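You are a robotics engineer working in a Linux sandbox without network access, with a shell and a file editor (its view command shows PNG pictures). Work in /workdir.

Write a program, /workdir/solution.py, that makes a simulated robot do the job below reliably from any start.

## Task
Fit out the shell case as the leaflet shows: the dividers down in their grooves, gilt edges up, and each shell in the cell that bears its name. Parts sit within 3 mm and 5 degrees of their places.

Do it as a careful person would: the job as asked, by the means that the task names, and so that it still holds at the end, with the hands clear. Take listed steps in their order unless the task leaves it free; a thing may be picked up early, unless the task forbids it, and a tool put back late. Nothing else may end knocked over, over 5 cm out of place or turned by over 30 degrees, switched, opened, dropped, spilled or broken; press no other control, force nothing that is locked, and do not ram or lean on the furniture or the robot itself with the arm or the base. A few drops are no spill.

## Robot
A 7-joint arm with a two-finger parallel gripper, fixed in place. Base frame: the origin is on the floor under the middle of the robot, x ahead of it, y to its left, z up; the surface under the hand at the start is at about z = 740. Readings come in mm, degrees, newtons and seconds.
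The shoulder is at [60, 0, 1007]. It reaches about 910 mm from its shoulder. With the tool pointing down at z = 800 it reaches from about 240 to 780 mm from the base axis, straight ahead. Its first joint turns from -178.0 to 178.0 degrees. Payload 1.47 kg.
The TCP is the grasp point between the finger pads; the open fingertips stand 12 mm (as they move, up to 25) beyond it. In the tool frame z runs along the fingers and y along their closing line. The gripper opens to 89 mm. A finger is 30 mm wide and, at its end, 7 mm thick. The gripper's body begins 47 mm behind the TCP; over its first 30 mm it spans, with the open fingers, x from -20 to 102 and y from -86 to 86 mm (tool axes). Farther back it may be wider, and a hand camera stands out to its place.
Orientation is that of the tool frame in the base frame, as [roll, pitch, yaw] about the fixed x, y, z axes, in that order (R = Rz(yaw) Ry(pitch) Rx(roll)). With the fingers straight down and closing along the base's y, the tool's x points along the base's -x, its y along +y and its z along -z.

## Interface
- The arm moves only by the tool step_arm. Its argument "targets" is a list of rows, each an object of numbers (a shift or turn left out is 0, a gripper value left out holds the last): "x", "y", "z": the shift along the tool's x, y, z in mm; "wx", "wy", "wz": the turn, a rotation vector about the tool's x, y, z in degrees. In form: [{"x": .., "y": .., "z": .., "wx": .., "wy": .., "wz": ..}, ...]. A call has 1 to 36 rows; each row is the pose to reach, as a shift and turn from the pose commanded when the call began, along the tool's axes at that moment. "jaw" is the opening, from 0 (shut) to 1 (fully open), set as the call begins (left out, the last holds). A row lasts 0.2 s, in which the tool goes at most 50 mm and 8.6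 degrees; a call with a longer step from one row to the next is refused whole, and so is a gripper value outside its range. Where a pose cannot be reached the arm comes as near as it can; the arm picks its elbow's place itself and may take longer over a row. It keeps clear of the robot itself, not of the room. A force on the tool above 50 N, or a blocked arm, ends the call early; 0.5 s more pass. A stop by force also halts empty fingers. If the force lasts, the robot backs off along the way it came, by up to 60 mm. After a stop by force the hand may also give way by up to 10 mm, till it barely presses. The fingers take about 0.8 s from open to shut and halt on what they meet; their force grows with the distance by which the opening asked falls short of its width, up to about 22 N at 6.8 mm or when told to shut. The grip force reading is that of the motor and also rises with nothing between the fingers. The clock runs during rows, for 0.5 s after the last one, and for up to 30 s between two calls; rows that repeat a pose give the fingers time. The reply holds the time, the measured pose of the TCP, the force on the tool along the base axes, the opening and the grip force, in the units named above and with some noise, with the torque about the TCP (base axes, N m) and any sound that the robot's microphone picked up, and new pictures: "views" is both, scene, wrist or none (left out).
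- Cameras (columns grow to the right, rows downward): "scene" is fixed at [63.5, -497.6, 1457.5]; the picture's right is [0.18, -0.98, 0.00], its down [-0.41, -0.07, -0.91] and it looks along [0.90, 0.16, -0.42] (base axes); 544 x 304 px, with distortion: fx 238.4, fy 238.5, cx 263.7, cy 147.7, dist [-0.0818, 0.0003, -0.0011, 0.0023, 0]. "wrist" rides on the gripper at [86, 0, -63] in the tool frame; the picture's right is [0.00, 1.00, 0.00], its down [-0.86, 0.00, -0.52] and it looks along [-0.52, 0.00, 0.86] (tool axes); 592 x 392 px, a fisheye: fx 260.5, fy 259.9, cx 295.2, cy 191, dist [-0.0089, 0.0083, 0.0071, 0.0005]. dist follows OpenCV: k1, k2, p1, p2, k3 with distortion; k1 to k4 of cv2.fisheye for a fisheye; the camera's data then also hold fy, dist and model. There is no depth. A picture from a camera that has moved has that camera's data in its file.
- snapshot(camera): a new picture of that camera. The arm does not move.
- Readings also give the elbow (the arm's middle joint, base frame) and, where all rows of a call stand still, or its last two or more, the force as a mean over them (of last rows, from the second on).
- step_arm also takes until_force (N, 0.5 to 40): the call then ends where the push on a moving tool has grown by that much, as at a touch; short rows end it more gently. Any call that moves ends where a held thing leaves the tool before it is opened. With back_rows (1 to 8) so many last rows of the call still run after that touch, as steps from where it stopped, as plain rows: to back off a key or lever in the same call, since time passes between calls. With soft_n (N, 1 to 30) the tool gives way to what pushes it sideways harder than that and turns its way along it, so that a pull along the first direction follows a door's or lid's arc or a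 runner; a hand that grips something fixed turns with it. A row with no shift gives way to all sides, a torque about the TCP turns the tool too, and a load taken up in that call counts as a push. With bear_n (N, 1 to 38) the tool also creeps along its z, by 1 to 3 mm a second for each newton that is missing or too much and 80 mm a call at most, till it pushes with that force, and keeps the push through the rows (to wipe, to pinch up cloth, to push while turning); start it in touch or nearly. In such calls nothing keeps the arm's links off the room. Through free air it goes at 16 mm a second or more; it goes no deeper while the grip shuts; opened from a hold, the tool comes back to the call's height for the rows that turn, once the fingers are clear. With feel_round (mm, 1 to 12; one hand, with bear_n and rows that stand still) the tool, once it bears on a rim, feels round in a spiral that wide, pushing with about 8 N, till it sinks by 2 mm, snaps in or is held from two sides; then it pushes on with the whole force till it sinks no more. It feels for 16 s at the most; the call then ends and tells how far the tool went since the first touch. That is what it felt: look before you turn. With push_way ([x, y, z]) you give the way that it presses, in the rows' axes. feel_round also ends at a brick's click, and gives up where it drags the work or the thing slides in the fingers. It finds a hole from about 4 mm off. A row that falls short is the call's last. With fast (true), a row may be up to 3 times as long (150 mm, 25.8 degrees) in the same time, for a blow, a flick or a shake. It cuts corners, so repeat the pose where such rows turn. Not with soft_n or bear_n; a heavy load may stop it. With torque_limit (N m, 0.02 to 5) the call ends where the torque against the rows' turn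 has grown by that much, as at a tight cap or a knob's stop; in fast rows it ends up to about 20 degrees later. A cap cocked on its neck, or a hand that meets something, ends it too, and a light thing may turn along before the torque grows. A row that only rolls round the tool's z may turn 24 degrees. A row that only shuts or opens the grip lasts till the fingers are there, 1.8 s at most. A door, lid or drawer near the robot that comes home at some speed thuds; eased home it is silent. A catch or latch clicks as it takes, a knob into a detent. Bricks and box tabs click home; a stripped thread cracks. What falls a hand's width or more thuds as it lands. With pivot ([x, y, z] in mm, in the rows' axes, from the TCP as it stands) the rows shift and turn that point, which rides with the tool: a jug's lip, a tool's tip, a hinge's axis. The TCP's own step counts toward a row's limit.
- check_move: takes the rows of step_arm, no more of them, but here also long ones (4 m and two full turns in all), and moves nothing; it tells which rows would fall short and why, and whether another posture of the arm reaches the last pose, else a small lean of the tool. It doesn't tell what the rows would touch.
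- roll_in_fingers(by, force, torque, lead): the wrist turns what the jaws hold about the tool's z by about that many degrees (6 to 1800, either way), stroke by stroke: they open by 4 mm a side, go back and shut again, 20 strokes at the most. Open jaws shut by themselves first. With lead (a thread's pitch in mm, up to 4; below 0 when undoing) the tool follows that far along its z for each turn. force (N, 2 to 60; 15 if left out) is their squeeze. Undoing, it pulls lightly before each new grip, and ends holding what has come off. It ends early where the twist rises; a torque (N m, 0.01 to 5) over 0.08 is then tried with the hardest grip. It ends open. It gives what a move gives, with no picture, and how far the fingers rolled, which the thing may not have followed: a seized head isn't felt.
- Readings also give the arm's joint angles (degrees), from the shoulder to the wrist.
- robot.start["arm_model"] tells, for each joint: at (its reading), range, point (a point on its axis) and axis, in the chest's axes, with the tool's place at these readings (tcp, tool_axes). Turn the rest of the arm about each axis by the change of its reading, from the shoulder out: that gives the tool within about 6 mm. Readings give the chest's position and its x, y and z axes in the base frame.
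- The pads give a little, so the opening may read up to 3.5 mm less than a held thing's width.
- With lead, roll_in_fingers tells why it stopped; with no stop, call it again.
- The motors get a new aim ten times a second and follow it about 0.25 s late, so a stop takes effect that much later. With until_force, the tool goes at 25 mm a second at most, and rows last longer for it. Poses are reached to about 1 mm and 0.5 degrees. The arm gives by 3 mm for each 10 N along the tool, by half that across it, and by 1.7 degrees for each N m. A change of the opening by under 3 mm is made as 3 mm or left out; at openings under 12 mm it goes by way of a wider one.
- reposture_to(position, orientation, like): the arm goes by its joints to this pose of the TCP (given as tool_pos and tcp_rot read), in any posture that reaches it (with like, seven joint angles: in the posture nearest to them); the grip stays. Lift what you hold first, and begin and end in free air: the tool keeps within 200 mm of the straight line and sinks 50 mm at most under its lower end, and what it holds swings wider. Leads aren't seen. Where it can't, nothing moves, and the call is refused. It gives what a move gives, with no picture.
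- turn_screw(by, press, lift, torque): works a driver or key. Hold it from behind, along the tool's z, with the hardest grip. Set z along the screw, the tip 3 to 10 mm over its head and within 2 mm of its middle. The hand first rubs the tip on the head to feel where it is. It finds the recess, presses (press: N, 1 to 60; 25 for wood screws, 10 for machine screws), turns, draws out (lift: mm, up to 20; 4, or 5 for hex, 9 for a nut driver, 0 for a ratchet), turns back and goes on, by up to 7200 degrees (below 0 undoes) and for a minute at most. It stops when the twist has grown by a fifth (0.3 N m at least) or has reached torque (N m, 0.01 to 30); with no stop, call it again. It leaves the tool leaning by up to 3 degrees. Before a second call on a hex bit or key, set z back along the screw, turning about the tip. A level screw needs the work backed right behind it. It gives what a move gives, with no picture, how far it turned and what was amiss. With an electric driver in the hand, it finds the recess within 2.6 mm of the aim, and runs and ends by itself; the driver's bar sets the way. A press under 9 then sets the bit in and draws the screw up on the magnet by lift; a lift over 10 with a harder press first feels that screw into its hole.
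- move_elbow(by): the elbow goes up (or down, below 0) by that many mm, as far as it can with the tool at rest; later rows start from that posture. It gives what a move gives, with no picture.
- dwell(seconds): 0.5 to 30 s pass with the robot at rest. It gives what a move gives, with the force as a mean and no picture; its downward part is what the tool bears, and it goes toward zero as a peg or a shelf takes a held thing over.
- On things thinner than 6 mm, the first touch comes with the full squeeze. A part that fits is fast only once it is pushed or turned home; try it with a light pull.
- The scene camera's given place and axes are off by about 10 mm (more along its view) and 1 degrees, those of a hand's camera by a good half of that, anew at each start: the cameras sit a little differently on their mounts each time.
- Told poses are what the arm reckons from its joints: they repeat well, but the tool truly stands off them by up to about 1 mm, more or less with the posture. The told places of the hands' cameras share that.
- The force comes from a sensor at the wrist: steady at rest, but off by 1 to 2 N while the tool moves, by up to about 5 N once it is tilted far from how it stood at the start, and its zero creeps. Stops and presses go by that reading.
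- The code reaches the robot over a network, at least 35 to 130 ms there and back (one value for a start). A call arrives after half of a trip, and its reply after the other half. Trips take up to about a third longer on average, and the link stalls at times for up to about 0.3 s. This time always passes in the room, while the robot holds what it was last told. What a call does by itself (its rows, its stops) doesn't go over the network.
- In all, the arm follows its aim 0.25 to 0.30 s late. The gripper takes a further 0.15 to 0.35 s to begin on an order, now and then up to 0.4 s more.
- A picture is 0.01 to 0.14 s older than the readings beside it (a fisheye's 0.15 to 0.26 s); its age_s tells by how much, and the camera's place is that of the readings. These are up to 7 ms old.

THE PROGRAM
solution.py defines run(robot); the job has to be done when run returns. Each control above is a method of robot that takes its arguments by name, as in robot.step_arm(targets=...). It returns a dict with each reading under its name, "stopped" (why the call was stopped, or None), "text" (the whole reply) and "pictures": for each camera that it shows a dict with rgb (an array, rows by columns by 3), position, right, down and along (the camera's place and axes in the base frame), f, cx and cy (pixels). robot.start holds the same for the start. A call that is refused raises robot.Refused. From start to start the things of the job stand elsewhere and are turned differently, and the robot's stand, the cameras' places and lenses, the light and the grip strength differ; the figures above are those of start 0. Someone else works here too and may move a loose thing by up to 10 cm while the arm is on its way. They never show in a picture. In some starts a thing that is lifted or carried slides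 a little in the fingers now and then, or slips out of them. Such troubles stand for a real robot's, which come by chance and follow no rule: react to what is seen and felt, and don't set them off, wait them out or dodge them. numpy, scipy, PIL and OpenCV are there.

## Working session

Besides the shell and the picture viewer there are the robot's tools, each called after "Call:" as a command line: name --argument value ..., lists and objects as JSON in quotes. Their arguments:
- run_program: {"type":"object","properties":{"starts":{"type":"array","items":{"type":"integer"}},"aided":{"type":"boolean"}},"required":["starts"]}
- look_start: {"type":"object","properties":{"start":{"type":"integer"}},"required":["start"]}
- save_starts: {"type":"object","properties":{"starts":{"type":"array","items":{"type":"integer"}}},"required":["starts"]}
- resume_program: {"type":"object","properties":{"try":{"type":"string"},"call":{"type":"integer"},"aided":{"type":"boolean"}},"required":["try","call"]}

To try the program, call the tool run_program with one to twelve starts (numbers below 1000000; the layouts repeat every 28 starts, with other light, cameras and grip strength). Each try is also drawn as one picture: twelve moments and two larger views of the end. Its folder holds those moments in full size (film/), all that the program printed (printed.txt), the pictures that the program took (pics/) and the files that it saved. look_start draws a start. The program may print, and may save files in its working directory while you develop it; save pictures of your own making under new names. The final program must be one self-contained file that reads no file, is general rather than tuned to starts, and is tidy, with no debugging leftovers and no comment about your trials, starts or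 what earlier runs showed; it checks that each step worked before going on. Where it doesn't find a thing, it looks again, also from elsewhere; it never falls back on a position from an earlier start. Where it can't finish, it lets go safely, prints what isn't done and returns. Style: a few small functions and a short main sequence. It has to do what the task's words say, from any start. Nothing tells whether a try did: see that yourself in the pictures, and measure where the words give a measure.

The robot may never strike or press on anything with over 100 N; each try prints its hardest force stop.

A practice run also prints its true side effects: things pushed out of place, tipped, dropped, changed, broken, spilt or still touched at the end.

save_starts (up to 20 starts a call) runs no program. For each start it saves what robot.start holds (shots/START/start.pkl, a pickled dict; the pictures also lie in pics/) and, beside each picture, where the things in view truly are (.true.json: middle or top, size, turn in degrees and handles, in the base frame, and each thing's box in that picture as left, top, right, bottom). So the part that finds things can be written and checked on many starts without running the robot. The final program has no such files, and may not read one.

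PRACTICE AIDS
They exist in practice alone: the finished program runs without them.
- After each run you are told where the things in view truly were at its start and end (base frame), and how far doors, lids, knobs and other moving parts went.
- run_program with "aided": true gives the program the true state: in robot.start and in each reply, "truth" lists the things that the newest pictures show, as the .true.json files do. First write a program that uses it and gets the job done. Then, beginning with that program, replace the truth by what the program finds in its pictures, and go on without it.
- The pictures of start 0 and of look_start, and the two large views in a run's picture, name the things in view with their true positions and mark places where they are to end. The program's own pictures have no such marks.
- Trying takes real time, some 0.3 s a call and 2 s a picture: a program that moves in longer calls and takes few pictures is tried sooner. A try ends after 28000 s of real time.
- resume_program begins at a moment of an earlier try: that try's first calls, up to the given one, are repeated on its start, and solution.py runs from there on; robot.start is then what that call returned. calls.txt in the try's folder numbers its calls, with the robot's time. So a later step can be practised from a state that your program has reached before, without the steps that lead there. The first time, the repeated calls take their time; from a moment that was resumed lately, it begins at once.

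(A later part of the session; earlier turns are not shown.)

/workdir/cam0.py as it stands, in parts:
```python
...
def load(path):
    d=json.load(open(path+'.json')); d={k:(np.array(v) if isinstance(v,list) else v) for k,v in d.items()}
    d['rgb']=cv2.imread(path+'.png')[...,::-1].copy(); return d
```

Call:
run_program --starts '[0]' --aided true

```text
start 0: the program ran to its end; ended at 127 s after 86 calls; force stops 0; side effects: none; picture: runs/006_start0/film.png
truly, at the start (base frame, mm): shell case middle [447.0, 204.0, 757.0], turned 93.0 degrees; long divider middle [521.0, 558.0, 760.0], turned -1.0 degrees; long divider middle [520.0, 510.0, 760.0], turned -1.0 degrees; short divider middle [520.0, 462.0, 760.0], turned -1.0 degrees; short divider middle [519.0, 414.0, 760.0], turned -1.0 degrees; small scallop shell middle [843.0, -110.0, 747.0], turned -37.0 degrees; small whelk shell middle [611.0, -14.0, 753.0], turned 163.0 degrees; small cockle shell middle [741.0, 58.0, 750.0], turned 2.0 degrees; small cowrie shell middle [509.0, -132.0, 750.0], turned -141.0 degrees; small red starfish middle [691.0, 239.0, 747.0], turned -73.0 degrees; small moon snail shell middle [670.0, -237.0, 750.0], turned 87.0 degrees; small turret shell middle [395.0, -1.0, 749.0], turned 177.0 degrees; small urchin shell middle [503.0, -210.0, 751.0], turned -119.0 degrees; small olive shell middle [399.0, -79.0, 750.0], turned 17.0 degrees; divider block middle [520.0, 486.0, 747.0], turned -1.0 degrees
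truly, at the end (base frame, mm): shell case middle [447.0, 204.0, 757.0], turned 93.0 degrees; long divider middle [521.0, 558.0, 760.0], turned -1.0 degrees; long divider middle [520.0, 510.0, 760.0], turned -1.0 degrees; short divider middle [520.0, 462.0, 760.0], turned -1.0 degrees; short divider middle [519.0, 414.0, 760.0], turned -1.0 degrees; small scallop shell middle [843.0, -110.0, 747.0], turned -37.0 degrees; small whelk shell middle [611.0, -14.0, 753.0], turned 163.0 degrees; small cockle shell middle [741.0, 58.0, 750.0], turned 2.0 degrees; small cowrie shell middle [509.0, -132.0, 750.0], turned -141.0 degrees; small red starfish middle [691.0, 239.0, 747.0], turned -73.0 degrees; small moon snail shell middle [670.0, -237.0, 750.0], turned 87.0 degrees; small turret shell middle [395.0, -1.0, 749.0], turned 177.0 degrees; small urchin shell middle [503.0, -210.0, 751.0], turned -119.0 degrees; small olive shell middle [399.0, -79.0, 750.0], turned 17.0 degrees; divider block middle [520.0, 486.0, 747.0], turned -1.0 degrees
[0.28 0.13 0.3 ] [ 0.01 -0.1  -0.15] F [0.1, -0.4, 0.2] [0.08, 0.01, 0.0] gap 54.7 0.0 j [39.3, 16.1, -2.5, 126.6, 1.0, 37.3, 33.0] None [('mean force', [0.03, -0.5, 0.27]), ("joints allow a turn about the tool's z of", [150.0, -250.0])]
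None t 117.2 cmd [441.8 286.7 802. ] 3.25 err [-0.07  0.33  0.2 ] [ 0.01 -0.1  -0.05] F [0.0, -0.4, 0.3] [0.06, -0.01, 0.01] gap 54.7 0.0 j [39.4, 16.2, -2.5, 126.4, 1.0, 37.4, 33.1] None [('mean force', [-0.14, -0.44, 0.12]), ("joints allow a turn about the tool's z of", [150.0, -250.0])]
prof7 t 120.0 cmd [441.8 286.7 771. ] 3.25 err [-0.57  0.33 17.4 ] [ 0.    0.   -0.05] F [0.2, -0.6, 0.2] [0.04, 0.06, 0.01] gap 54.7 0.1 j [39.3, 17.9, -2.3, 126.8, 1.1, 35.3, 33.0] stopped in row 11: the force on the tool changed by as much as was asked; the commanded pose now lies on the row's line, as far along as the tool got [("joints allow a turn about the tool's z of", [180.0, -250.0]), ('stopped in row 11', "the force on the tool changed by as much as was asked; the commanded pose now lies on the row's line, as far along as the tool got")]
None t 121.3 cmd [441.8 286.7 802. ] 3.25 err [ 0.73 -0.67 -0.1 ] [ 0.01 -0.1  -0.15] F [0.3, -0.2, 0.2] [0.02, 0.05, 0.0] gap 54.7 0.1 j [39.2, 16.2, -2.4, 126.5, 1.0, 37.3, 33.0] None [('mean force', [0.32, -0.36, 0.15]), ("joints allow a turn about the tool's z of", [150.0, -250.0])]
None t 122.5 cmd [441.7 287.7 802. ] 3.25 err [ 0.49 -0.46 -0.1 ] [ 0.01 -0.1  -0.15] F [0.3, -0.3, 0.4] [0.05, 0.05, 0.0] gap 54.7 0.0 j [39.3, 16.2, -2.3, 126.4, 1.0, 37.4, 33.1] None [('mean force', [0.16, -0.36, 0.35]), ("joints allow a turn about the tool's z of", [150.0, -250.0])]
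prof6 t 125.2 cmd [441.7 287.7 771. ] 3.25 err [ 0.29 -0.66 17.6 ] [ 0.    0.   -0.15] F [0.3, -0.6, 0.1] [0.07, 0.05, 0.01] gap 54.7 0.1 j [39.1, 17.9, -2.2, 126.7, 1.1, 35.4, 33.0] stopped in row 11: the force on the tool changed by as much as was asked; the commanded pose now lies on the row's line, as far along as the tool got [("joints allow a turn about the tool's z of", [180.0, -250.0]), ('stopped in row 11', "the force on the tool changed by as much as was asked; the commanded pose now lies on the row's line, as far along as the tool got")]
None t 126.6 cmd [441.7 287.7 802. ] 3.25 err [ 0.19  0.44 -0.1 ] [ 0.01 -0.1  -0.15] F [0.0, 0.0, 0.2] [0.0, 0.0, 0.0] gap 54.7 0.0 j [39.2, 16.3, -2.2, 126.3, 0.9, 37.4, 33.3] None [('mean force', [0.01, -0.34, 0.11]), ("joints allow a turn about the tool's z of", [150.0, -250.0])]
```

```bash
cd /workdir; d=$(ls -d runs/*start0 | tail -1); grep -vE "^None" $d/printed.txt | sed -e "s/\[(['\"].*//; s/cmd \[[^]]*\]//; s/ F \[.*gap/ gap/" | cut -c1-190
```

```text
A t 7.3  3.25 err [-0.2 -0.2  0.3] [ 0.    0.   -0.15] gap 88.8 0.0 j [31.3, 3.7, -3.6, 133.6, 0.2, 42.7, 24.5] None 
dwell 8.9 [446.2, 203.0, 850.2] [179.9, 0.0, 3.1] [31.3, 3.7, -3.6, 133.6, 0.2, 42.7, 24.5] [0.07, -0.52, 0.14] [0.08, 0.04, 0.0]
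dwell 10.4 [446.2, 203.0, 850.2] [179.9, 0.0, 3.1] [31.3, 3.7, -3.6, 133.6, 0.2, 42.7, 24.5] [0.08, -0.53, 0.13] [0.1, 0.01, 0.0]
dwell 12.0 [446.2, 203.0, 850.2] [179.9, 0.0, 3.1] [31.3, 3.7, -3.6, 133.6, 0.2, 42.7, 24.5] [0.06, -0.51, 0.13] [0.09, 0.01, 0.0]
dwell 13.6 [446.2, 203.0, 850.2] [179.9, 0.0, 3.1] [31.3, 3.7, -3.6, 133.6, 0.2, 42.7, 24.5] [0.06, -0.52, 0.12] [0.06, 0.01, -0.01]
dwell 15.2 [446.2, 203.0, 850.2] [179.9, 0.0, 3.1] [31.3, 3.7, -3.6, 133.6, 0.2, 42.7, 24.5] [0.04, -0.53, 0.12] [0.09, 0.01, 0.0]
dwell 16.7 [446.2, 203.0, 850.2] [179.9, 0.0, 3.1] [31.3, 3.7, -3.6, 133.6, 0.2, 42.7, 24.5] [0.06, -0.55, 0.1] [0.06, 0.03, 0.0]
dwell 18.3 [446.2, 203.0, 850.2] [179.9, 0.0, 3.1] [31.3, 3.7, -3.6, 133.6, 0.2, 42.7, 24.5] [0.05, -0.53, 0.12] [0.05, 0.02, 0.0]
dwell 19.8 [446.2, 203.0, 850.2] [179.9, 0.0, 3.1] [31.3, 3.7, -3.6, 133.6, 0.2, 42.7, 24.5] [0.03, -0.52, 0.13] [0.06, 0.0, 0.0]
dwell 21.4 [446.2, 203.0, 850.2] [179.9, 0.0, 3.1] [31.3, 3.7, -3.6, 133.6, 0.2, 42.7, 24.5] [0.06, -0.52, 0.14] [0.05, 0.02, 0.0]
dwell 22.9 [446.2, 203.0, 850.2] [179.9, 0.0, 3.1] [31.3, 3.7, -3.6, 133.6, 0.2, 42.7, 24.5] [0.05, -0.5, 0.17] [0.07, 0.0, 0.0]
dwell 24.4 [446.2, 203.0, 850.2] [179.9, 0.0, 3.1] [31.3, 3.7, -3.6, 133.6, 0.2, 42.7, 24.5] [0.06, -0.51, 0.19] [0.06, 0.02, 0.0]
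dwell 26.0 [446.2, 203.0, 850.2] [179.9, 0.0, 3.1] [31.3, 3.7, -3.6, 133.6, 0.2, 42.7, 24.5] [0.06, -0.51, 0.19] [0.05, 0.01, 0.0]
dwell 27.5 [446.2, 203.0, 850.2] [179.9, 0.0, 3.1] [31.3, 3.7, -3.6, 133.6, 0.2, 42.7, 24.5] [0.06, -0.53, 0.19] [0.06, 0.04, 0.0]
dwell 29.1 [446.2, 203.0, 850.2] [179.9, 0.0, 3.1] [31.3, 3.7, -3.6, 133.6, 0.2, 42.7, 24.5] [0.05, -0.53, 0.19] [0.07, 0.01, 0.0]
down t 30.1  3.25 err [-0.1 -0.4 -0.4] [-0.1  -0.01 -0.15] gap 88.8 0.1 j [31.3, 4.1, -3.6, 133.8, 0.3, 42.2, 24.4] None 
down t 31.0  3.25 err [ 0.1 -0.3  0.4] [-0.1  -0.01 -0.15] gap 88.8 0.1 j [31.3, 4.4, -3.6, 133.9, 0.3, 41.7, 24.4] None 
down t 32.0  3.25 err [-0.9 -0.1 -0.4] [-0.1  -0.01 -0.15] gap 88.8 0.0 j [31.3, 4.7, -3.5, 134.2, 0.3, 41.1, 24.4] None 
down t 33.0  3.25 err [-0.2 -0.1 -0.3] [-0.1  -0.01 -0.15] gap 88.8 0.0 j [31.3, 5.2, -3.5, 134.2, 0.4, 40.6, 24.4] None 
down t 33.9  3.25 err [-0.1 -0.3 -0.1] [-0.1  -0.01 -0.15] gap 88.8 0.1 j [31.2, 5.5, -3.5, 134.3, 0.4, 40.2, 24.3] None 
down t 34.9  3.25 err [-0.1  0.1 -0.1] [ 0.    0.   -0.15] gap 88.8 0.0 j [31.2, 6.0, -3.5, 134.4, 0.5, 39.6, 24.3] None 
down t 35.9  3.25 err [0.  0.  0.1] [-0.1  -0.01 -0.15] gap 88.8 0.1 j [31.2, 6.3, -3.4, 134.6, 0.5, 39.2, 24.3] None 
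down t 36.8  3.25 err [-0.2 -0.2 -0.2] [-0.1  -0.01 -0.15] gap 88.8 0.0 j [31.2, 6.7, -3.4, 134.7, 0.5, 38.6, 24.3] None 
up t 38.0  3.25 err [ 0.  -0.2  0.1] [ 0.01 -0.1  -0.15] gap 88.8 0.1 j [31.1, 3.7, -3.4, 133.6, 0.2, 42.6, 24.5] None 
down t 40.5  3.25 err [-0.3 -0.1 -0.3] [-0.1  -0.01 -0.15] gap 88.8 0.0 j [31.0, 6.2, -3.2, 134.6, 0.5, 39.3, 24.4] None 
up t 41.5  3.25 err [-0.4 -0.1 -0.2] [ 0.01 -0.1  -0.15] gap 88.8 0.1 j [30.9, 3.6, -3.2, 133.8, 0.2, 42.5, 24.5] None 
down t 44.1  3.25 err [-0.1 -0.1 -0.1] [-0.1  -0.01 -0.15] gap 88.8 0.0 j [30.8, 6.2, -3.0, 134.5, 0.4, 39.3, 24.4] None 
up t 45.0  3.25 err [-0.7 -0.1 -0.2] [ 0.01 -0.1  -0.15] gap 88.8 0.0 j [30.7, 3.6, -3.0, 133.8, 0.2, 42.6, 24.5] None 
down t 47.6  3.25 err [-0.3 -0.4 -0.4] [ 0.    0.   -0.15] gap 88.8 0.1 j [30.6, 6.1, -2.9, 134.6, 0.4, 39.2, 24.4] None 
up t 48.6  3.25 err [-0.4 -0.4  0.1] [ 0.01 -0.1  -0.15] gap 88.8 0.1 j [30.5, 3.6, -2.8, 133.8, 0.2, 42.6, 24.5] None 
down t 51.1  3.25 err [-0.5 -0.3 -0.1] [-0.1  -0.01 -0.15] gap 88.8 0.1 j [30.4, 6.1, -2.7, 134.6, 0.4, 39.3, 24.4] None 
side t 51.9  3.25 err [-0.5 -0.3  0.1] [ 0.    0.   -0.15] gap 88.8 0.0 j [30.4, 6.1, -2.7, 134.6, 0.4, 39.3, 24.4] None 
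side t 52.7  3.25 err [-0.5 -0.5  0.1] [-0.1  -0.01 -0.15] gap 88.8 0.1 j [30.4, 6.1, -2.7, 134.6, 0.4, 39.3, 24.4] None 
side t 53.5  3.25 err [-0.5 -0.7  0.1] [-0.1  -0.01 -0.15] gap 88.8 0.0 j [30.4, 6.1, -2.7, 134.6, 0.3, 39.3, 24.4] None 
side t 54.2  3.25 err [-0.7  0.3  0.2] [-0.1  -0.01 -0.15] gap 88.8 0.0 j [30.5, 6.1, -2.6, 134.5, 0.3, 39.3, 24.5] None 
side t 55.0  3.25 err [-0.6 -0.   0.2] [-0.1  -0.01 -0.15] gap 88.8 0.2 j [30.5, 6.1, -2.6, 134.6, 0.3, 39.3, 24.5] None 
side t 55.8  3.25 err [-0.6 -0.2  0.2] [-0.1  -0.01 -0.15] gap 88.8 0.1 j [30.5, 6.1, -2.6, 134.6, 0.3, 39.3, 24.5] None 
side t 56.5  3.25 err [-0.6 -0.4  0.2] [-0.1  -0.01 -0.15] gap 88.8 0.0 j [30.5, 6.1, -2.6, 134.6, 0.3, 39.3, 24.5] None 
side t 57.3  3.25 err [-0.6 -0.6  0.2] [-0.1  -0.01 -0.15] gap 88.8 0.2 j [30.5, 6.1, -2.6, 134.6, 0.3, 39.3, 24.5] None 
yaw t 58.1  3.25 err [-0.6 -0.6  0.2] [-0.1  -0.01 -0.15] gap 88.8 0.1 j [30.5, 6.1, -2.6, 134.6, 0.3, 39.3, 24.5] None 
yaw t 58.8  3.35 err [-0.6 -0.6  0.2] [-0.1  -0.01 -0.25] gap 88.8 0.1 j [30.5, 6.1, -2.6, 134.6, 0.3, 39.3, 24.5] None 
yaw t 59.6  3.45 err [-1.1  0.4  0.2] [-0.1  -0.01  0.15] gap 88.8 0.1 j [30.6, 6.2, -2.5, 134.5, 0.3, 39.3, 24.2] None 
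yaw t 60.4  3.55 err [-1.   0.3  0.2] [-0.1  -0.01  0.05] gap 88.8 0.0 j [30.5, 6.2, -2.5, 134.5, 0.3, 39.3, 24.2] None 
yaw t 61.1  3.65 err [-1.   0.3  0.2] [ 0.    0.   -0.05] gap 88.8 0.1 j [30.5, 6.2, -2.5, 134.5, 0.3, 39.3, 24.2] None 
yaw t 61.9  3.75 err [-1.   0.3  0.2] [-0.1  -0.01 -0.15] gap 88.8 0.0 j [30.5, 6.2, -2.5, 134.5, 0.3, 39.3, 24.2] None 
yaw t 62.7  3.85 err [-1.   0.3  0.2] [-0.1  -0.01 -0.25] gap 88.8 0.1 j [30.5, 6.2, -2.5, 134.5, 0.3, 39.3, 24.2] None 
yaw t 63.4  3.95 err [-1.   0.3  0.2] [-0.1  -0.01  0.15] gap 88.8 0.0 j [30.5, 6.2, -2.5, 134.5, 0.3, 39.3, 23.7] None 
back t 65.0  3.25 err [-0.5 -0.5  0.3] [-0.   -0.   -0.25] gap 88.8 0.0 j [30.4, 6.1, -2.6, 134.6, 0.3, 39.3, 24.5] None 
back t 66.5  3.25 err [-0.4 -0.5  0.3] [ 0.01 -0.1  -0.05] gap 88.8 0.1 j [30.3, 6.0, -2.6, 134.6, 0.3, 39.3, 24.3] None 
back t 68.0  3.25 err [-0.4 -0.5  0.4] [ 0.01 -0.1  -0.05] gap 88.8 0.1 j [30.3, 6.0, -2.6, 134.6, 0.3, 39.3, 24.4] None 
back t 69.5  3.25 err [-0.4 -0.5  0.4] [ 0.01 -0.1  -0.15] gap 88.8 0.1 j [30.3, 6.0, -2.5, 134.6, 0.3, 39.3, 24.4] None 
prof14 t 78.8  3.25 err [0.04 0.12 0.1 ] [ 0.01 -0.1  -0.15] gap 54.7 0.1 j [39.7, 19.7, -3.4, 127.8, 2.0, 32.5, 31.7] None 
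prof13 t 87.5  3.25 err [-0.51 -0.38  0.4 ] [ 0.01 -0.1  -0.05] gap 54.7 0.0 j [39.5, 19.7, -3.2, 127.8, 1.8, 32.5, 31.9] None 
prof12 t 93.2  3.25 err [-0.25 -0.37 17.1 ] [ 0.01 -0.1  -0.15] gap 54.7 0.1 j [39.5, 17.5, -3.1, 127.5, 1.5, 35.0, 32.1] stopped in row 11: the force on the tool changed by as much as was a
prof11 t 98.5  3.25 err [ 0.11  0.13 17.1 ] [ 0.01 -0.1  -0.15] gap 54.7 0.0 j [39.5, 17.6, -2.9, 127.2, 1.5, 35.1, 32.3] stopped in row 11: the force on the tool changed by as much as was a
prof10 t 103.9  3.25 err [ 0.16  0.03 17.1 ] [ 0.    0.   -0.15] gap 54.7 0.0 j [39.4, 17.7, -2.7, 127.1, 1.4, 35.1, 32.5] stopped in row 11: the force on the tool changed by as much as was 
prof9 t 109.3  3.25 err [-0.28  0.13 17.2 ] [ 0.    0.   -0.05] gap 54.7 0.1 j [39.3, 17.7, -2.6, 127.1, 1.3, 35.2, 32.6] stopped in row 12: the force on the tool changed by as much as was a
prof8 t 114.6  3.25 err [ 0.18 -0.07 17.1 ] [ 0.    0.   -0.05] gap 54.7 0.1 j [39.2, 17.9, -2.4, 126.9, 1.3, 35.2, 32.7] stopped in row 11: the force on the tool changed by as much as was a
prof7 t 120.0  3.25 err [-0.57  0.33 17.4 ] [ 0.    0.   -0.05] gap 54.7 0.1 j [39.3, 17.9, -2.3, 126.8, 1.1, 35.3, 33.0] stopped in row 11: the force on the tool changed by as much as was a
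prof6 t 125.2  3.25 err [ 0.29 -0.66 17.6 ] [ 0.    0.   -0.15] gap 54.7 0.1 j [39.1, 17.9, -2.2, 126.7, 1.1, 35.4, 33.0] stopped in row 11: the force on the tool changed by as much as was a
```

```bash
cd /workdir; mkdir -p src; cat > src/a_core.py <<'E'
"""Fit out the shell case: long dividers, short dividers, then the nine shells.

Lengths are in mm and angles in degrees. A pose is [x, y, z, yaw, pitch, roll]; for the tool,
yaw is the heading of its camera side, and pitch and roll lean the fingers ahead and to the left.
"""
import itertools

import cv2
import numpy as np
from scipy import ndimage, optimize
from scipy.spatial.transform import Rotation

TABLE = 740.0
SHOULDER = np.array([60.0, 0.0, 1007.0])
FULL_GAP = 89.0
UP = np.array([0.0, 0.0, 1.0, 0.0, 0.0, 0.0])


class Trouble(Exception):
    """A step did not work as planned."""


# ---------------------------------------------------------------- geometry

def wrap(angle, period=360.0):
    return (angle + period / 2) % period - period / 2


def heading(angle):
    return np.array([np.cos(np.radians(angle)), np.sin(np.radians(angle))])


def bearing(vector):
    return np.degrees(np.arctan2(vector[1], vector[0]))


def azimuth(point):
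    return bearing(point[:2] - SHOULDER[:2])


def distance(a, b):
    return np.hypot(a[0] - b[0], a[1] - b[1])


def unit(vectors):
    return vectors / np.linalg.norm(vectors, axis=-1, keepdims=True)


def pose_of(x, y, z, yaw=0.0, pitch=0.0, roll=0.0):
    return np.array([x, y, z, yaw, pitch, roll], float)


def axes(pose):
    return Rotation.from_euler("ZYX", [pose[3], -pose[4], pose[5]], degrees=True).as_matrix()


def tool_axes(pose):
    return axes(pose) * [1, -1, -1]


def to_world(pose, points):
    return np.asarray(points) @ axes(pose).T + pose[:3]


def to_local(pose, points):
    return (np.asarray(points) - pose[:3]) @ axes(pose)


def compose(a, b):
    """The pose b, given in the frame a, as a pose in the frame that a is given in."""
    yaw, pitch, roll = Rotation.from_matrix(axes(a) @ axes(b)).as_euler("ZYX", degrees=True)
    near = a[3] + b[3]
    return pose_of(*to_world(a, b[:3]), near + wrap(yaw - near), -pitch, roll)


def inverse(pose):
    yaw, pitch, roll = Rotation.from_matrix(axes(pose).T).as_euler("ZYX", degrees=True)
    return pose_of(*to_local(pose, np.zeros(3)), wrap(yaw + pose[3]) - pose[3], -pitch, roll)


def moved(pose, ahead=0.0, left=0.0, up=0.0, turn=0.0):
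    """The pose shifted level along and across its heading, raised and turned."""
    shift = ahead * heading(pose[3]) + left * heading(pose[3] + 90)
    return pose + pose_of(*shift, up, turn)


def unwound(pose):
    """The same tool pose, with the yaw that keeps the last joint nearest to its middle."""
    return pose + pose_of(0, 0, 0, azimuth(pose) + wrap(pose[3] - azimuth(pose)) - pose[3])


def tip_length(gap):
    """How far the fingertips stand beyond the TCP; they swing on links of 55 mm."""
    return np.sqrt(55.0 ** 2 - ((gap - 18) / 2) ** 2) - 29.7


def reachable(pose):
    """Whether the arm takes this tool pose, elbow up and clear of its limits."""
    frame = tool_axes(pose)
    fingers = frame[:, 2]
    flange = pose[:3] - 247 * fingers - SHOULDER
    forearm = unit(flange)
    for _ in range(4):
        offset = unit(forearm - (forearm @ fingers) * fingers)
        wrist = flange - 76 * offset
        span, out = np.linalg.norm(wrist), np.hypot(*wrist[:2])
        bend = np.arccos(np.clip((span ** 2 + 351.2 ** 2 - 297.7 ** 2) / (702.4 * span), -1, 1))
        slope = np.arctan2(wrist[2], out) - bend - np.radians(12.7)
        forearm = np.r_[wrist[:2] / out * np.cos(slope), np.sin(slope)]
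    near = azimuth(pose) - pose[3]
    last_joint = near + wrap(-bearing(offset @ frame) - near)
    return (span < 642 and out > 115 and abs(last_joint) < 162
            and forearm @ fingers < np.cos(np.radians(14)) and offset @ flange > 0)


# ---------------------------------------------------------------- pictures

class View:
    """A picture of the hand camera; mount is the camera's shift and turn from its told place."""

    def __init__(self, reply, mount):
        self.data = reply["pictures"]["wrist"]
        self.rgb = self.data["rgb"].astype(np.float32)
        self.tool, self.gap = measured_pose(reply), reply["finger_gap"]
        told = np.array([self.data[key] for key in ("right", "down", "along")]).T
        self.told = Rotation.from_matrix(told).as_matrix()
        self.remount(mount)

    def remount(self, mount):
        self.position = self.data["position"] + self.told @ mount[:3]
        self.frame = self.told @ Rotation.from_rotvec(mount[3:], degrees=True).as_matrix()
        return self

    def project(self, points):
        local = (points - self.position) @ self.frame
        radius = np.hypot(local[..., 0], local[..., 1]) + 1e-9
        angle = np.arctan2(radius, local[..., 2])
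        scale = angle * np.polyval([*self.data["dist"][::-1], 1], angle ** 2) / radius
        focal, middle = [self.data["f"], self.data["fy"]], [self.data["cx"], self.data["cy"]]
        return local[..., :2] * scale[..., None] * focal + middle

    def sees(self, points):
        """Which points lie inside the picture and not behind the hand."""
        pixels = self.project(points)
        height, width = self.rgb.shape[:2]
        inside = (pixels[..., 1] > 3) & (pixels[..., 1] < height - 45)
        inside &= np.hypot(pixels[..., 0] - width / 2, pixels[..., 1] - height / 2) < 0.47 * width
        eye = to_local(self.tool, self.position)
        ray = to_local(self.tool, points) - eye
        for front in (17.0, -17.0):
            hit = eye + ray * ((front - eye[0]) / np.minimum(ray[..., :1], -1e-6))
            side, above_tip = np.abs(hit[..., 1]) - self.gap / 2, hit[..., 2] + tip_length(self.gap)
            inside &= ~((above_tip > -3) & (side > -5) & (side < np.where(above_tip > 36, 60, 16)))
        return inside

    def colours(self, points):
        return sample(self.rgb, self.project(points))


def sample(image, pixels):
    pixels = pixels.astype(np.float32)
    return cv2.remap(image, pixels[..., 0], pixels[..., 1], cv2.INTER_LINEAR)


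def grid(pose, half_x, half_y, step):
    """A raster of points in the pose's plane; columns run along its x, rows along its y."""
    x, y = np.meshgrid(np.arange(-half_x, half_x + step / 2, step),
                       np.arange(-half_y, half_y + step / 2, step))
    return to_world(pose, np.dstack([x, y, 0 * x]))


# ---------------------------------------------------------------- the arm

def measured_pose(reply):
    frame = Rotation.from_euler("xyz", reply["tcp_rot"], degrees=True).as_matrix() * [1, -1, -1]
    yaw, pitch, roll = Rotation.from_matrix(frame).as_euler("ZYX", degrees=True)
    near = azimuth(np.array(reply["tool_pos"])) - reply["joint angles"][6]
    return pose_of(*reply["tool_pos"], near + wrap(yaw - near), -pitch, roll)


class Arm:
    """Moves the tool to poses in the base frame; aim is the pose last commanded."""

    def __init__(self, robot):
        self.robot, self.reply = robot, robot.start
        self.aim = self.pose
        self.mount = np.zeros(6)

    @property
    def pose(self):
        return measured_pose(self.reply)

    @property
    def gap(self):
        return self.reply["finger_gap"]

    def follow(self, poses, **options):
        """Run the poses as the rows of one call. True if the call was stopped early."""
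        frame = tool_axes(self.aim)
        rows = []
        for pose in poses:
            turn = Rotation.from_matrix(frame.T @ tool_axes(pose)).as_rotvec(degrees=True)
            values = np.r_[(pose[:3] - self.aim[:3]) @ frame, turn].tolist()
            rows.append(dict(zip(("x", "y", "z", "wx", "wy", "wz"), values)))
        self.reply = self.robot.step_arm(targets=rows, **options)
        self.aim = np.array(poses[-1], float)
        error = np.abs(self.pose - self.aim)
        if self.reply["stopped"] or error[:3].max() > 6 or error[3:].max() > 3:
            self.aim = self.pose
            return True
        return False

    def slide(self, goal, step=40.0, **options):
        """Go straight to the goal, by at most step a row. True if stopped on the way."""
        change = goal - self.aim
        count = max(np.linalg.norm(change[:3]) / step, np.abs(change[3:]).sum() / 8, 1)
        poses = np.linspace(self.aim, goal, int(np.ceil(count)) + 1)[1:]
        return any(self.follow(poses[i:i + 20], **options) for i in range(0, len(poses), 20))

    def go(self, goal, step=40.0):
        if self.slide(goal, step):
            raise Trouble(f"the arm stopped on its way: {self.reply['stopped']}")

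    def travel(self, goal, height):
        """Rise to the height, cross over while well inside the reach, and go on to the goal."""
        ends = [np.r_[p[:2], max(p[2], height), p[3:]] for p in (self.aim, goal)]
        inner = [p - pose_of(*max(distance(p, SHOULDER) - 600, 0) * heading(azimuth(p)), 0)
                 for p in ends]
        direct = all(map(reachable, np.linspace(*ends, 9)))
        for pose in (ends[0], *([] if direct else inner), ends[1], goal):
            if np.abs(pose - self.aim).max() > 0.05:
                self.go(pose)

    def open_to(self, gap):
        self.follow([self.aim] * 2, jaw=float(np.clip(gap / FULL_GAP, 0, 1)))

    def look(self):
        self.follow([self.aim] * 2, views="wrist")
        return View(self.reply, self.mount)

E
cat > src/dev.py <<'E'

# ---- development hooks
import pickle, traceback
LOG = []
KNOWN={'stopped','text','t','tool_pos','tcp_rot','force','ft_torque','finger_gap','grip_force','joint angles','elbow','chest position','chest axes','pictures','truth','mean force',"joints allow a turn about the tool's z of",'arm_model'}
class Spy:
    def __init__(s, robot):
        s._r = robot; s.start = robot.start; s.Refused = robot.Refused; s.n = 0; s.out = open('calls_log.txt', 'w')
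        LOG.append(('start', robot.start))
    def __getattr__(s, name):
        f = getattr(s._r, name)
        def g(**kw):
            r = f(**kw); s.n += 1
            st = [x.name for x in traceback.extract_stack()[:-1] if x.name not in ('follow', 'g', 'go', 'slide')]
            st = st[st.index('_run') + 1:] if '_run' in st else st[-3:]
            if 'tool_pos' in r:
                print(s.n, r['t'], '>'.join(st[-3:]), np.round(measured_pose(r), 1).tolist(), 'F', r['force'], r['ft_torque'], 'g', r['finger_gap'], r['grip_force'], 'j', [round(j) for j in r['joint angles']], {k: v for k, v in kw.items() if k not in ('targets', 'views')}, (r['stopped'] or '')[:60], [(k[:40], str(v)[:90]) for k, v in r.items() if k not in KNOWN and not k.startswith('stopped')] or '', file=s.out, flush=True)
            if r.get('pictures'): LOG.append(((s.n, st), r))
            return r
        return g
_run = run
def run(robot):
    try:
        _run(Spy(robot))
    finally:
        pickle.dump(LOG, open('log.pkl', 'wb'))
E
cat > src/x_collect.py <<'E'
def over(arm, target, height, yaws=(0,30,-30,60,-60,90,-90,120,-120), pitches=(10,20,0,30,38)):
    for dy in yaws:
        for pitch in pitches:
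            p=pose_of(*target[:2],TABLE+height,azimuth(target)+dy,pitch)
            p[:3]-=axes(p)@[86,0,63]
            p=moved(p,max(0,15-1.5*pitch))
            if reachable(p) and p[2]>805: return p
def run(robot):
    arm=Arm(robot); T=robot.start['truth']
    def survey(p): arm.travel(p,900); arm.look()
    def case(p): arm.travel(p,830); arm.look()
    def rack(p): arm.travel(p,830); arm.look()
    def shell(p): arm.travel(p,830); arm.look()
    for az,r,z,pitch in ((-25,540,990,33),(10,540,990,33),(45,540,990,33),(40,400,980,0),(0,400,980,0),(-40,400,980,0)):
        survey(pose_of(*(SHOULDER[:2]+r*heading(az)),z,az,pitch))
    c=np.array([t['centre'] for t in T if t['name']=='shell case'][0])
    for dy,z,b in ((0,930,-10),(-120,900,10),(-120,830,25),(0,830,25),(120,830,25),(120,900,10)):
        case(moved(pose_of(*c[:2],z,azimuth(c)+dy),-b))
    D=np.array([t['centre'] for t in T if t['name'].endswith('divider')]).mean(0)
    rack(over(arm,D,230,pitches=(25,30,35,20)))
    S=sorted([t for t in T if 'small' in t['name']],key=lambda t:-azimuth(np.array(t['centre'])))
    for t in S:
        q=np.array(t['centre'])
        p=over(arm,q,165)
        if p is None: p=over(arm,q,190)
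        if p is None: print('no view',t); continue
        shell(p)
E
cat src/a_core.py src/x_collect.py src/dev.py > solution.py; python3 - <<'E'
import pickle,numpy as np,re
exec(open('/workdir/src/a_core.py').read())
for f in ('005','006'):
  for t,r in pickle.load(open(f'/workdir/runs/{f}_start0/log.pkl','rb'))[::9]:
    print(measured_pose(r).round(1),reachable(measured_pose(r)),r['joint angles'])
a=pose_of(1,2,3,200,10,5);b=pose_of(4,5,6,-30,3,7);print(compose(compose(a,b),inverse(b)))
for r in (170,190,200,700,710,720,730): print(r,reachable(pose_of(60+r,0,765,0)))
E
```

```text
[ 362.   361.1 1047.   180.    -0.    -0. ] True [47.8, -1.7, 2.2, 105.8, 0.1, 76.0, -129.9]
[ 4.659e+02  1.997e+02  8.201e+02  1.676e+02 -1.000e-01 -2.000e-01] True [20.2, 9.9, 6.0, 131.7, -1.5, 38.2, -140.4]
[ 6.088e+02 -9.370e+01  8.098e+02  8.850e+01 -3.000e-01  1.000e-01] True [-7.8, 27.7, -2.0, 106.9, 0.9, 45.5, -98.8]
[ 6.102e+02  2.089e+02  8.601e+02  2.060e+01 -1.000e-01 -1.000e-01] True [29.2, 29.3, -10.0, 95.8, 5.7, 55.6, -3.4]
[ 3.942e+02 -8.130e+01  8.603e+02  8.970e+01  1.000e-01  1.000e-01] True [28.5, -19.3, -42.9, 150.7, -18.3, 45.4, -89.4]
[ 3.295e+02 -2.999e+02  8.597e+02 -3.980e+01 -2.000e-01 -2.000e-01] True [-17.0, -3.7, -31.0, 139.7, -3.0, 43.6, -5.9]
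[ 3.294e+02 -3.000e+02  7.773e+02 -4.020e+01  1.000e-01 -1.000e-01] True [-17.9, 10.0, -29.0, 142.9, 10.0, 28.6, -15.2]
[ 3.297e+02 -2.998e+02  7.797e+02 -4.020e+01  1.000e-01 -1.000e-01] True [-17.9, 9.5, -29.1, 142.9, 9.5, 29.0, -14.8]
[ 4.016e+02 -9.790e+01  9.001e+02  4.000e-01  1.000e-01 -1.000e-01] True [-1.3, -17.6, -14.4, 146.1, -5.6, 51.0, -12.0]
[ 362.   361.1 1047.   180.    -0.    -0. ] True [47.8, -1.7, 2.2, 105.8, 0.1, 76.0, -129.9]
[ 4.465e+02  2.033e+02  8.291e+02  3.100e+00 -0.000e+00 -1.000e-01] True [31.2, 6.3, -3.4, 134.6, 0.5, 39.2, 24.3]
[ 4.460e+02  2.030e+02  8.299e+02  3.100e+00 -0.000e+00 -1.000e-01] True [30.4, 6.1, -2.7, 134.6, 0.4, 39.3, 24.4]
[ 4.459e+02  2.041e+02  8.302e+02  3.100e+00 -0.000e+00 -1.000e-01] True [30.5, 6.1, -2.6, 134.6, 0.3, 39.3, 24.5]
[446.  202.8 830.3   3.   -0.   -0. ] True [30.4, 6.1, -2.6, 134.6, 0.3, 39.3, 24.5]
[4.422e+02 2.798e+02 7.711e+02 3.100e+00 1.000e-01 0.000e+00] True [39.7, 19.7, -3.4, 127.8, 2.0, 32.5, 31.7]
[4.421e+02 2.828e+02 7.881e+02 3.100e+00 1.000e-01 0.000e+00] True [39.5, 17.6, -2.9, 127.2, 1.5, 35.1, 32.3]
[442.  285.6 788.1   3.2  -0.    0. ] True [39.2, 17.9, -2.4, 126.9, 1.3, 35.2, 32.7]
[  1.   2.   3. 200.  10.   5.]
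170 False
190 False
200 True
700 True
710 True
720 False
730 False
```

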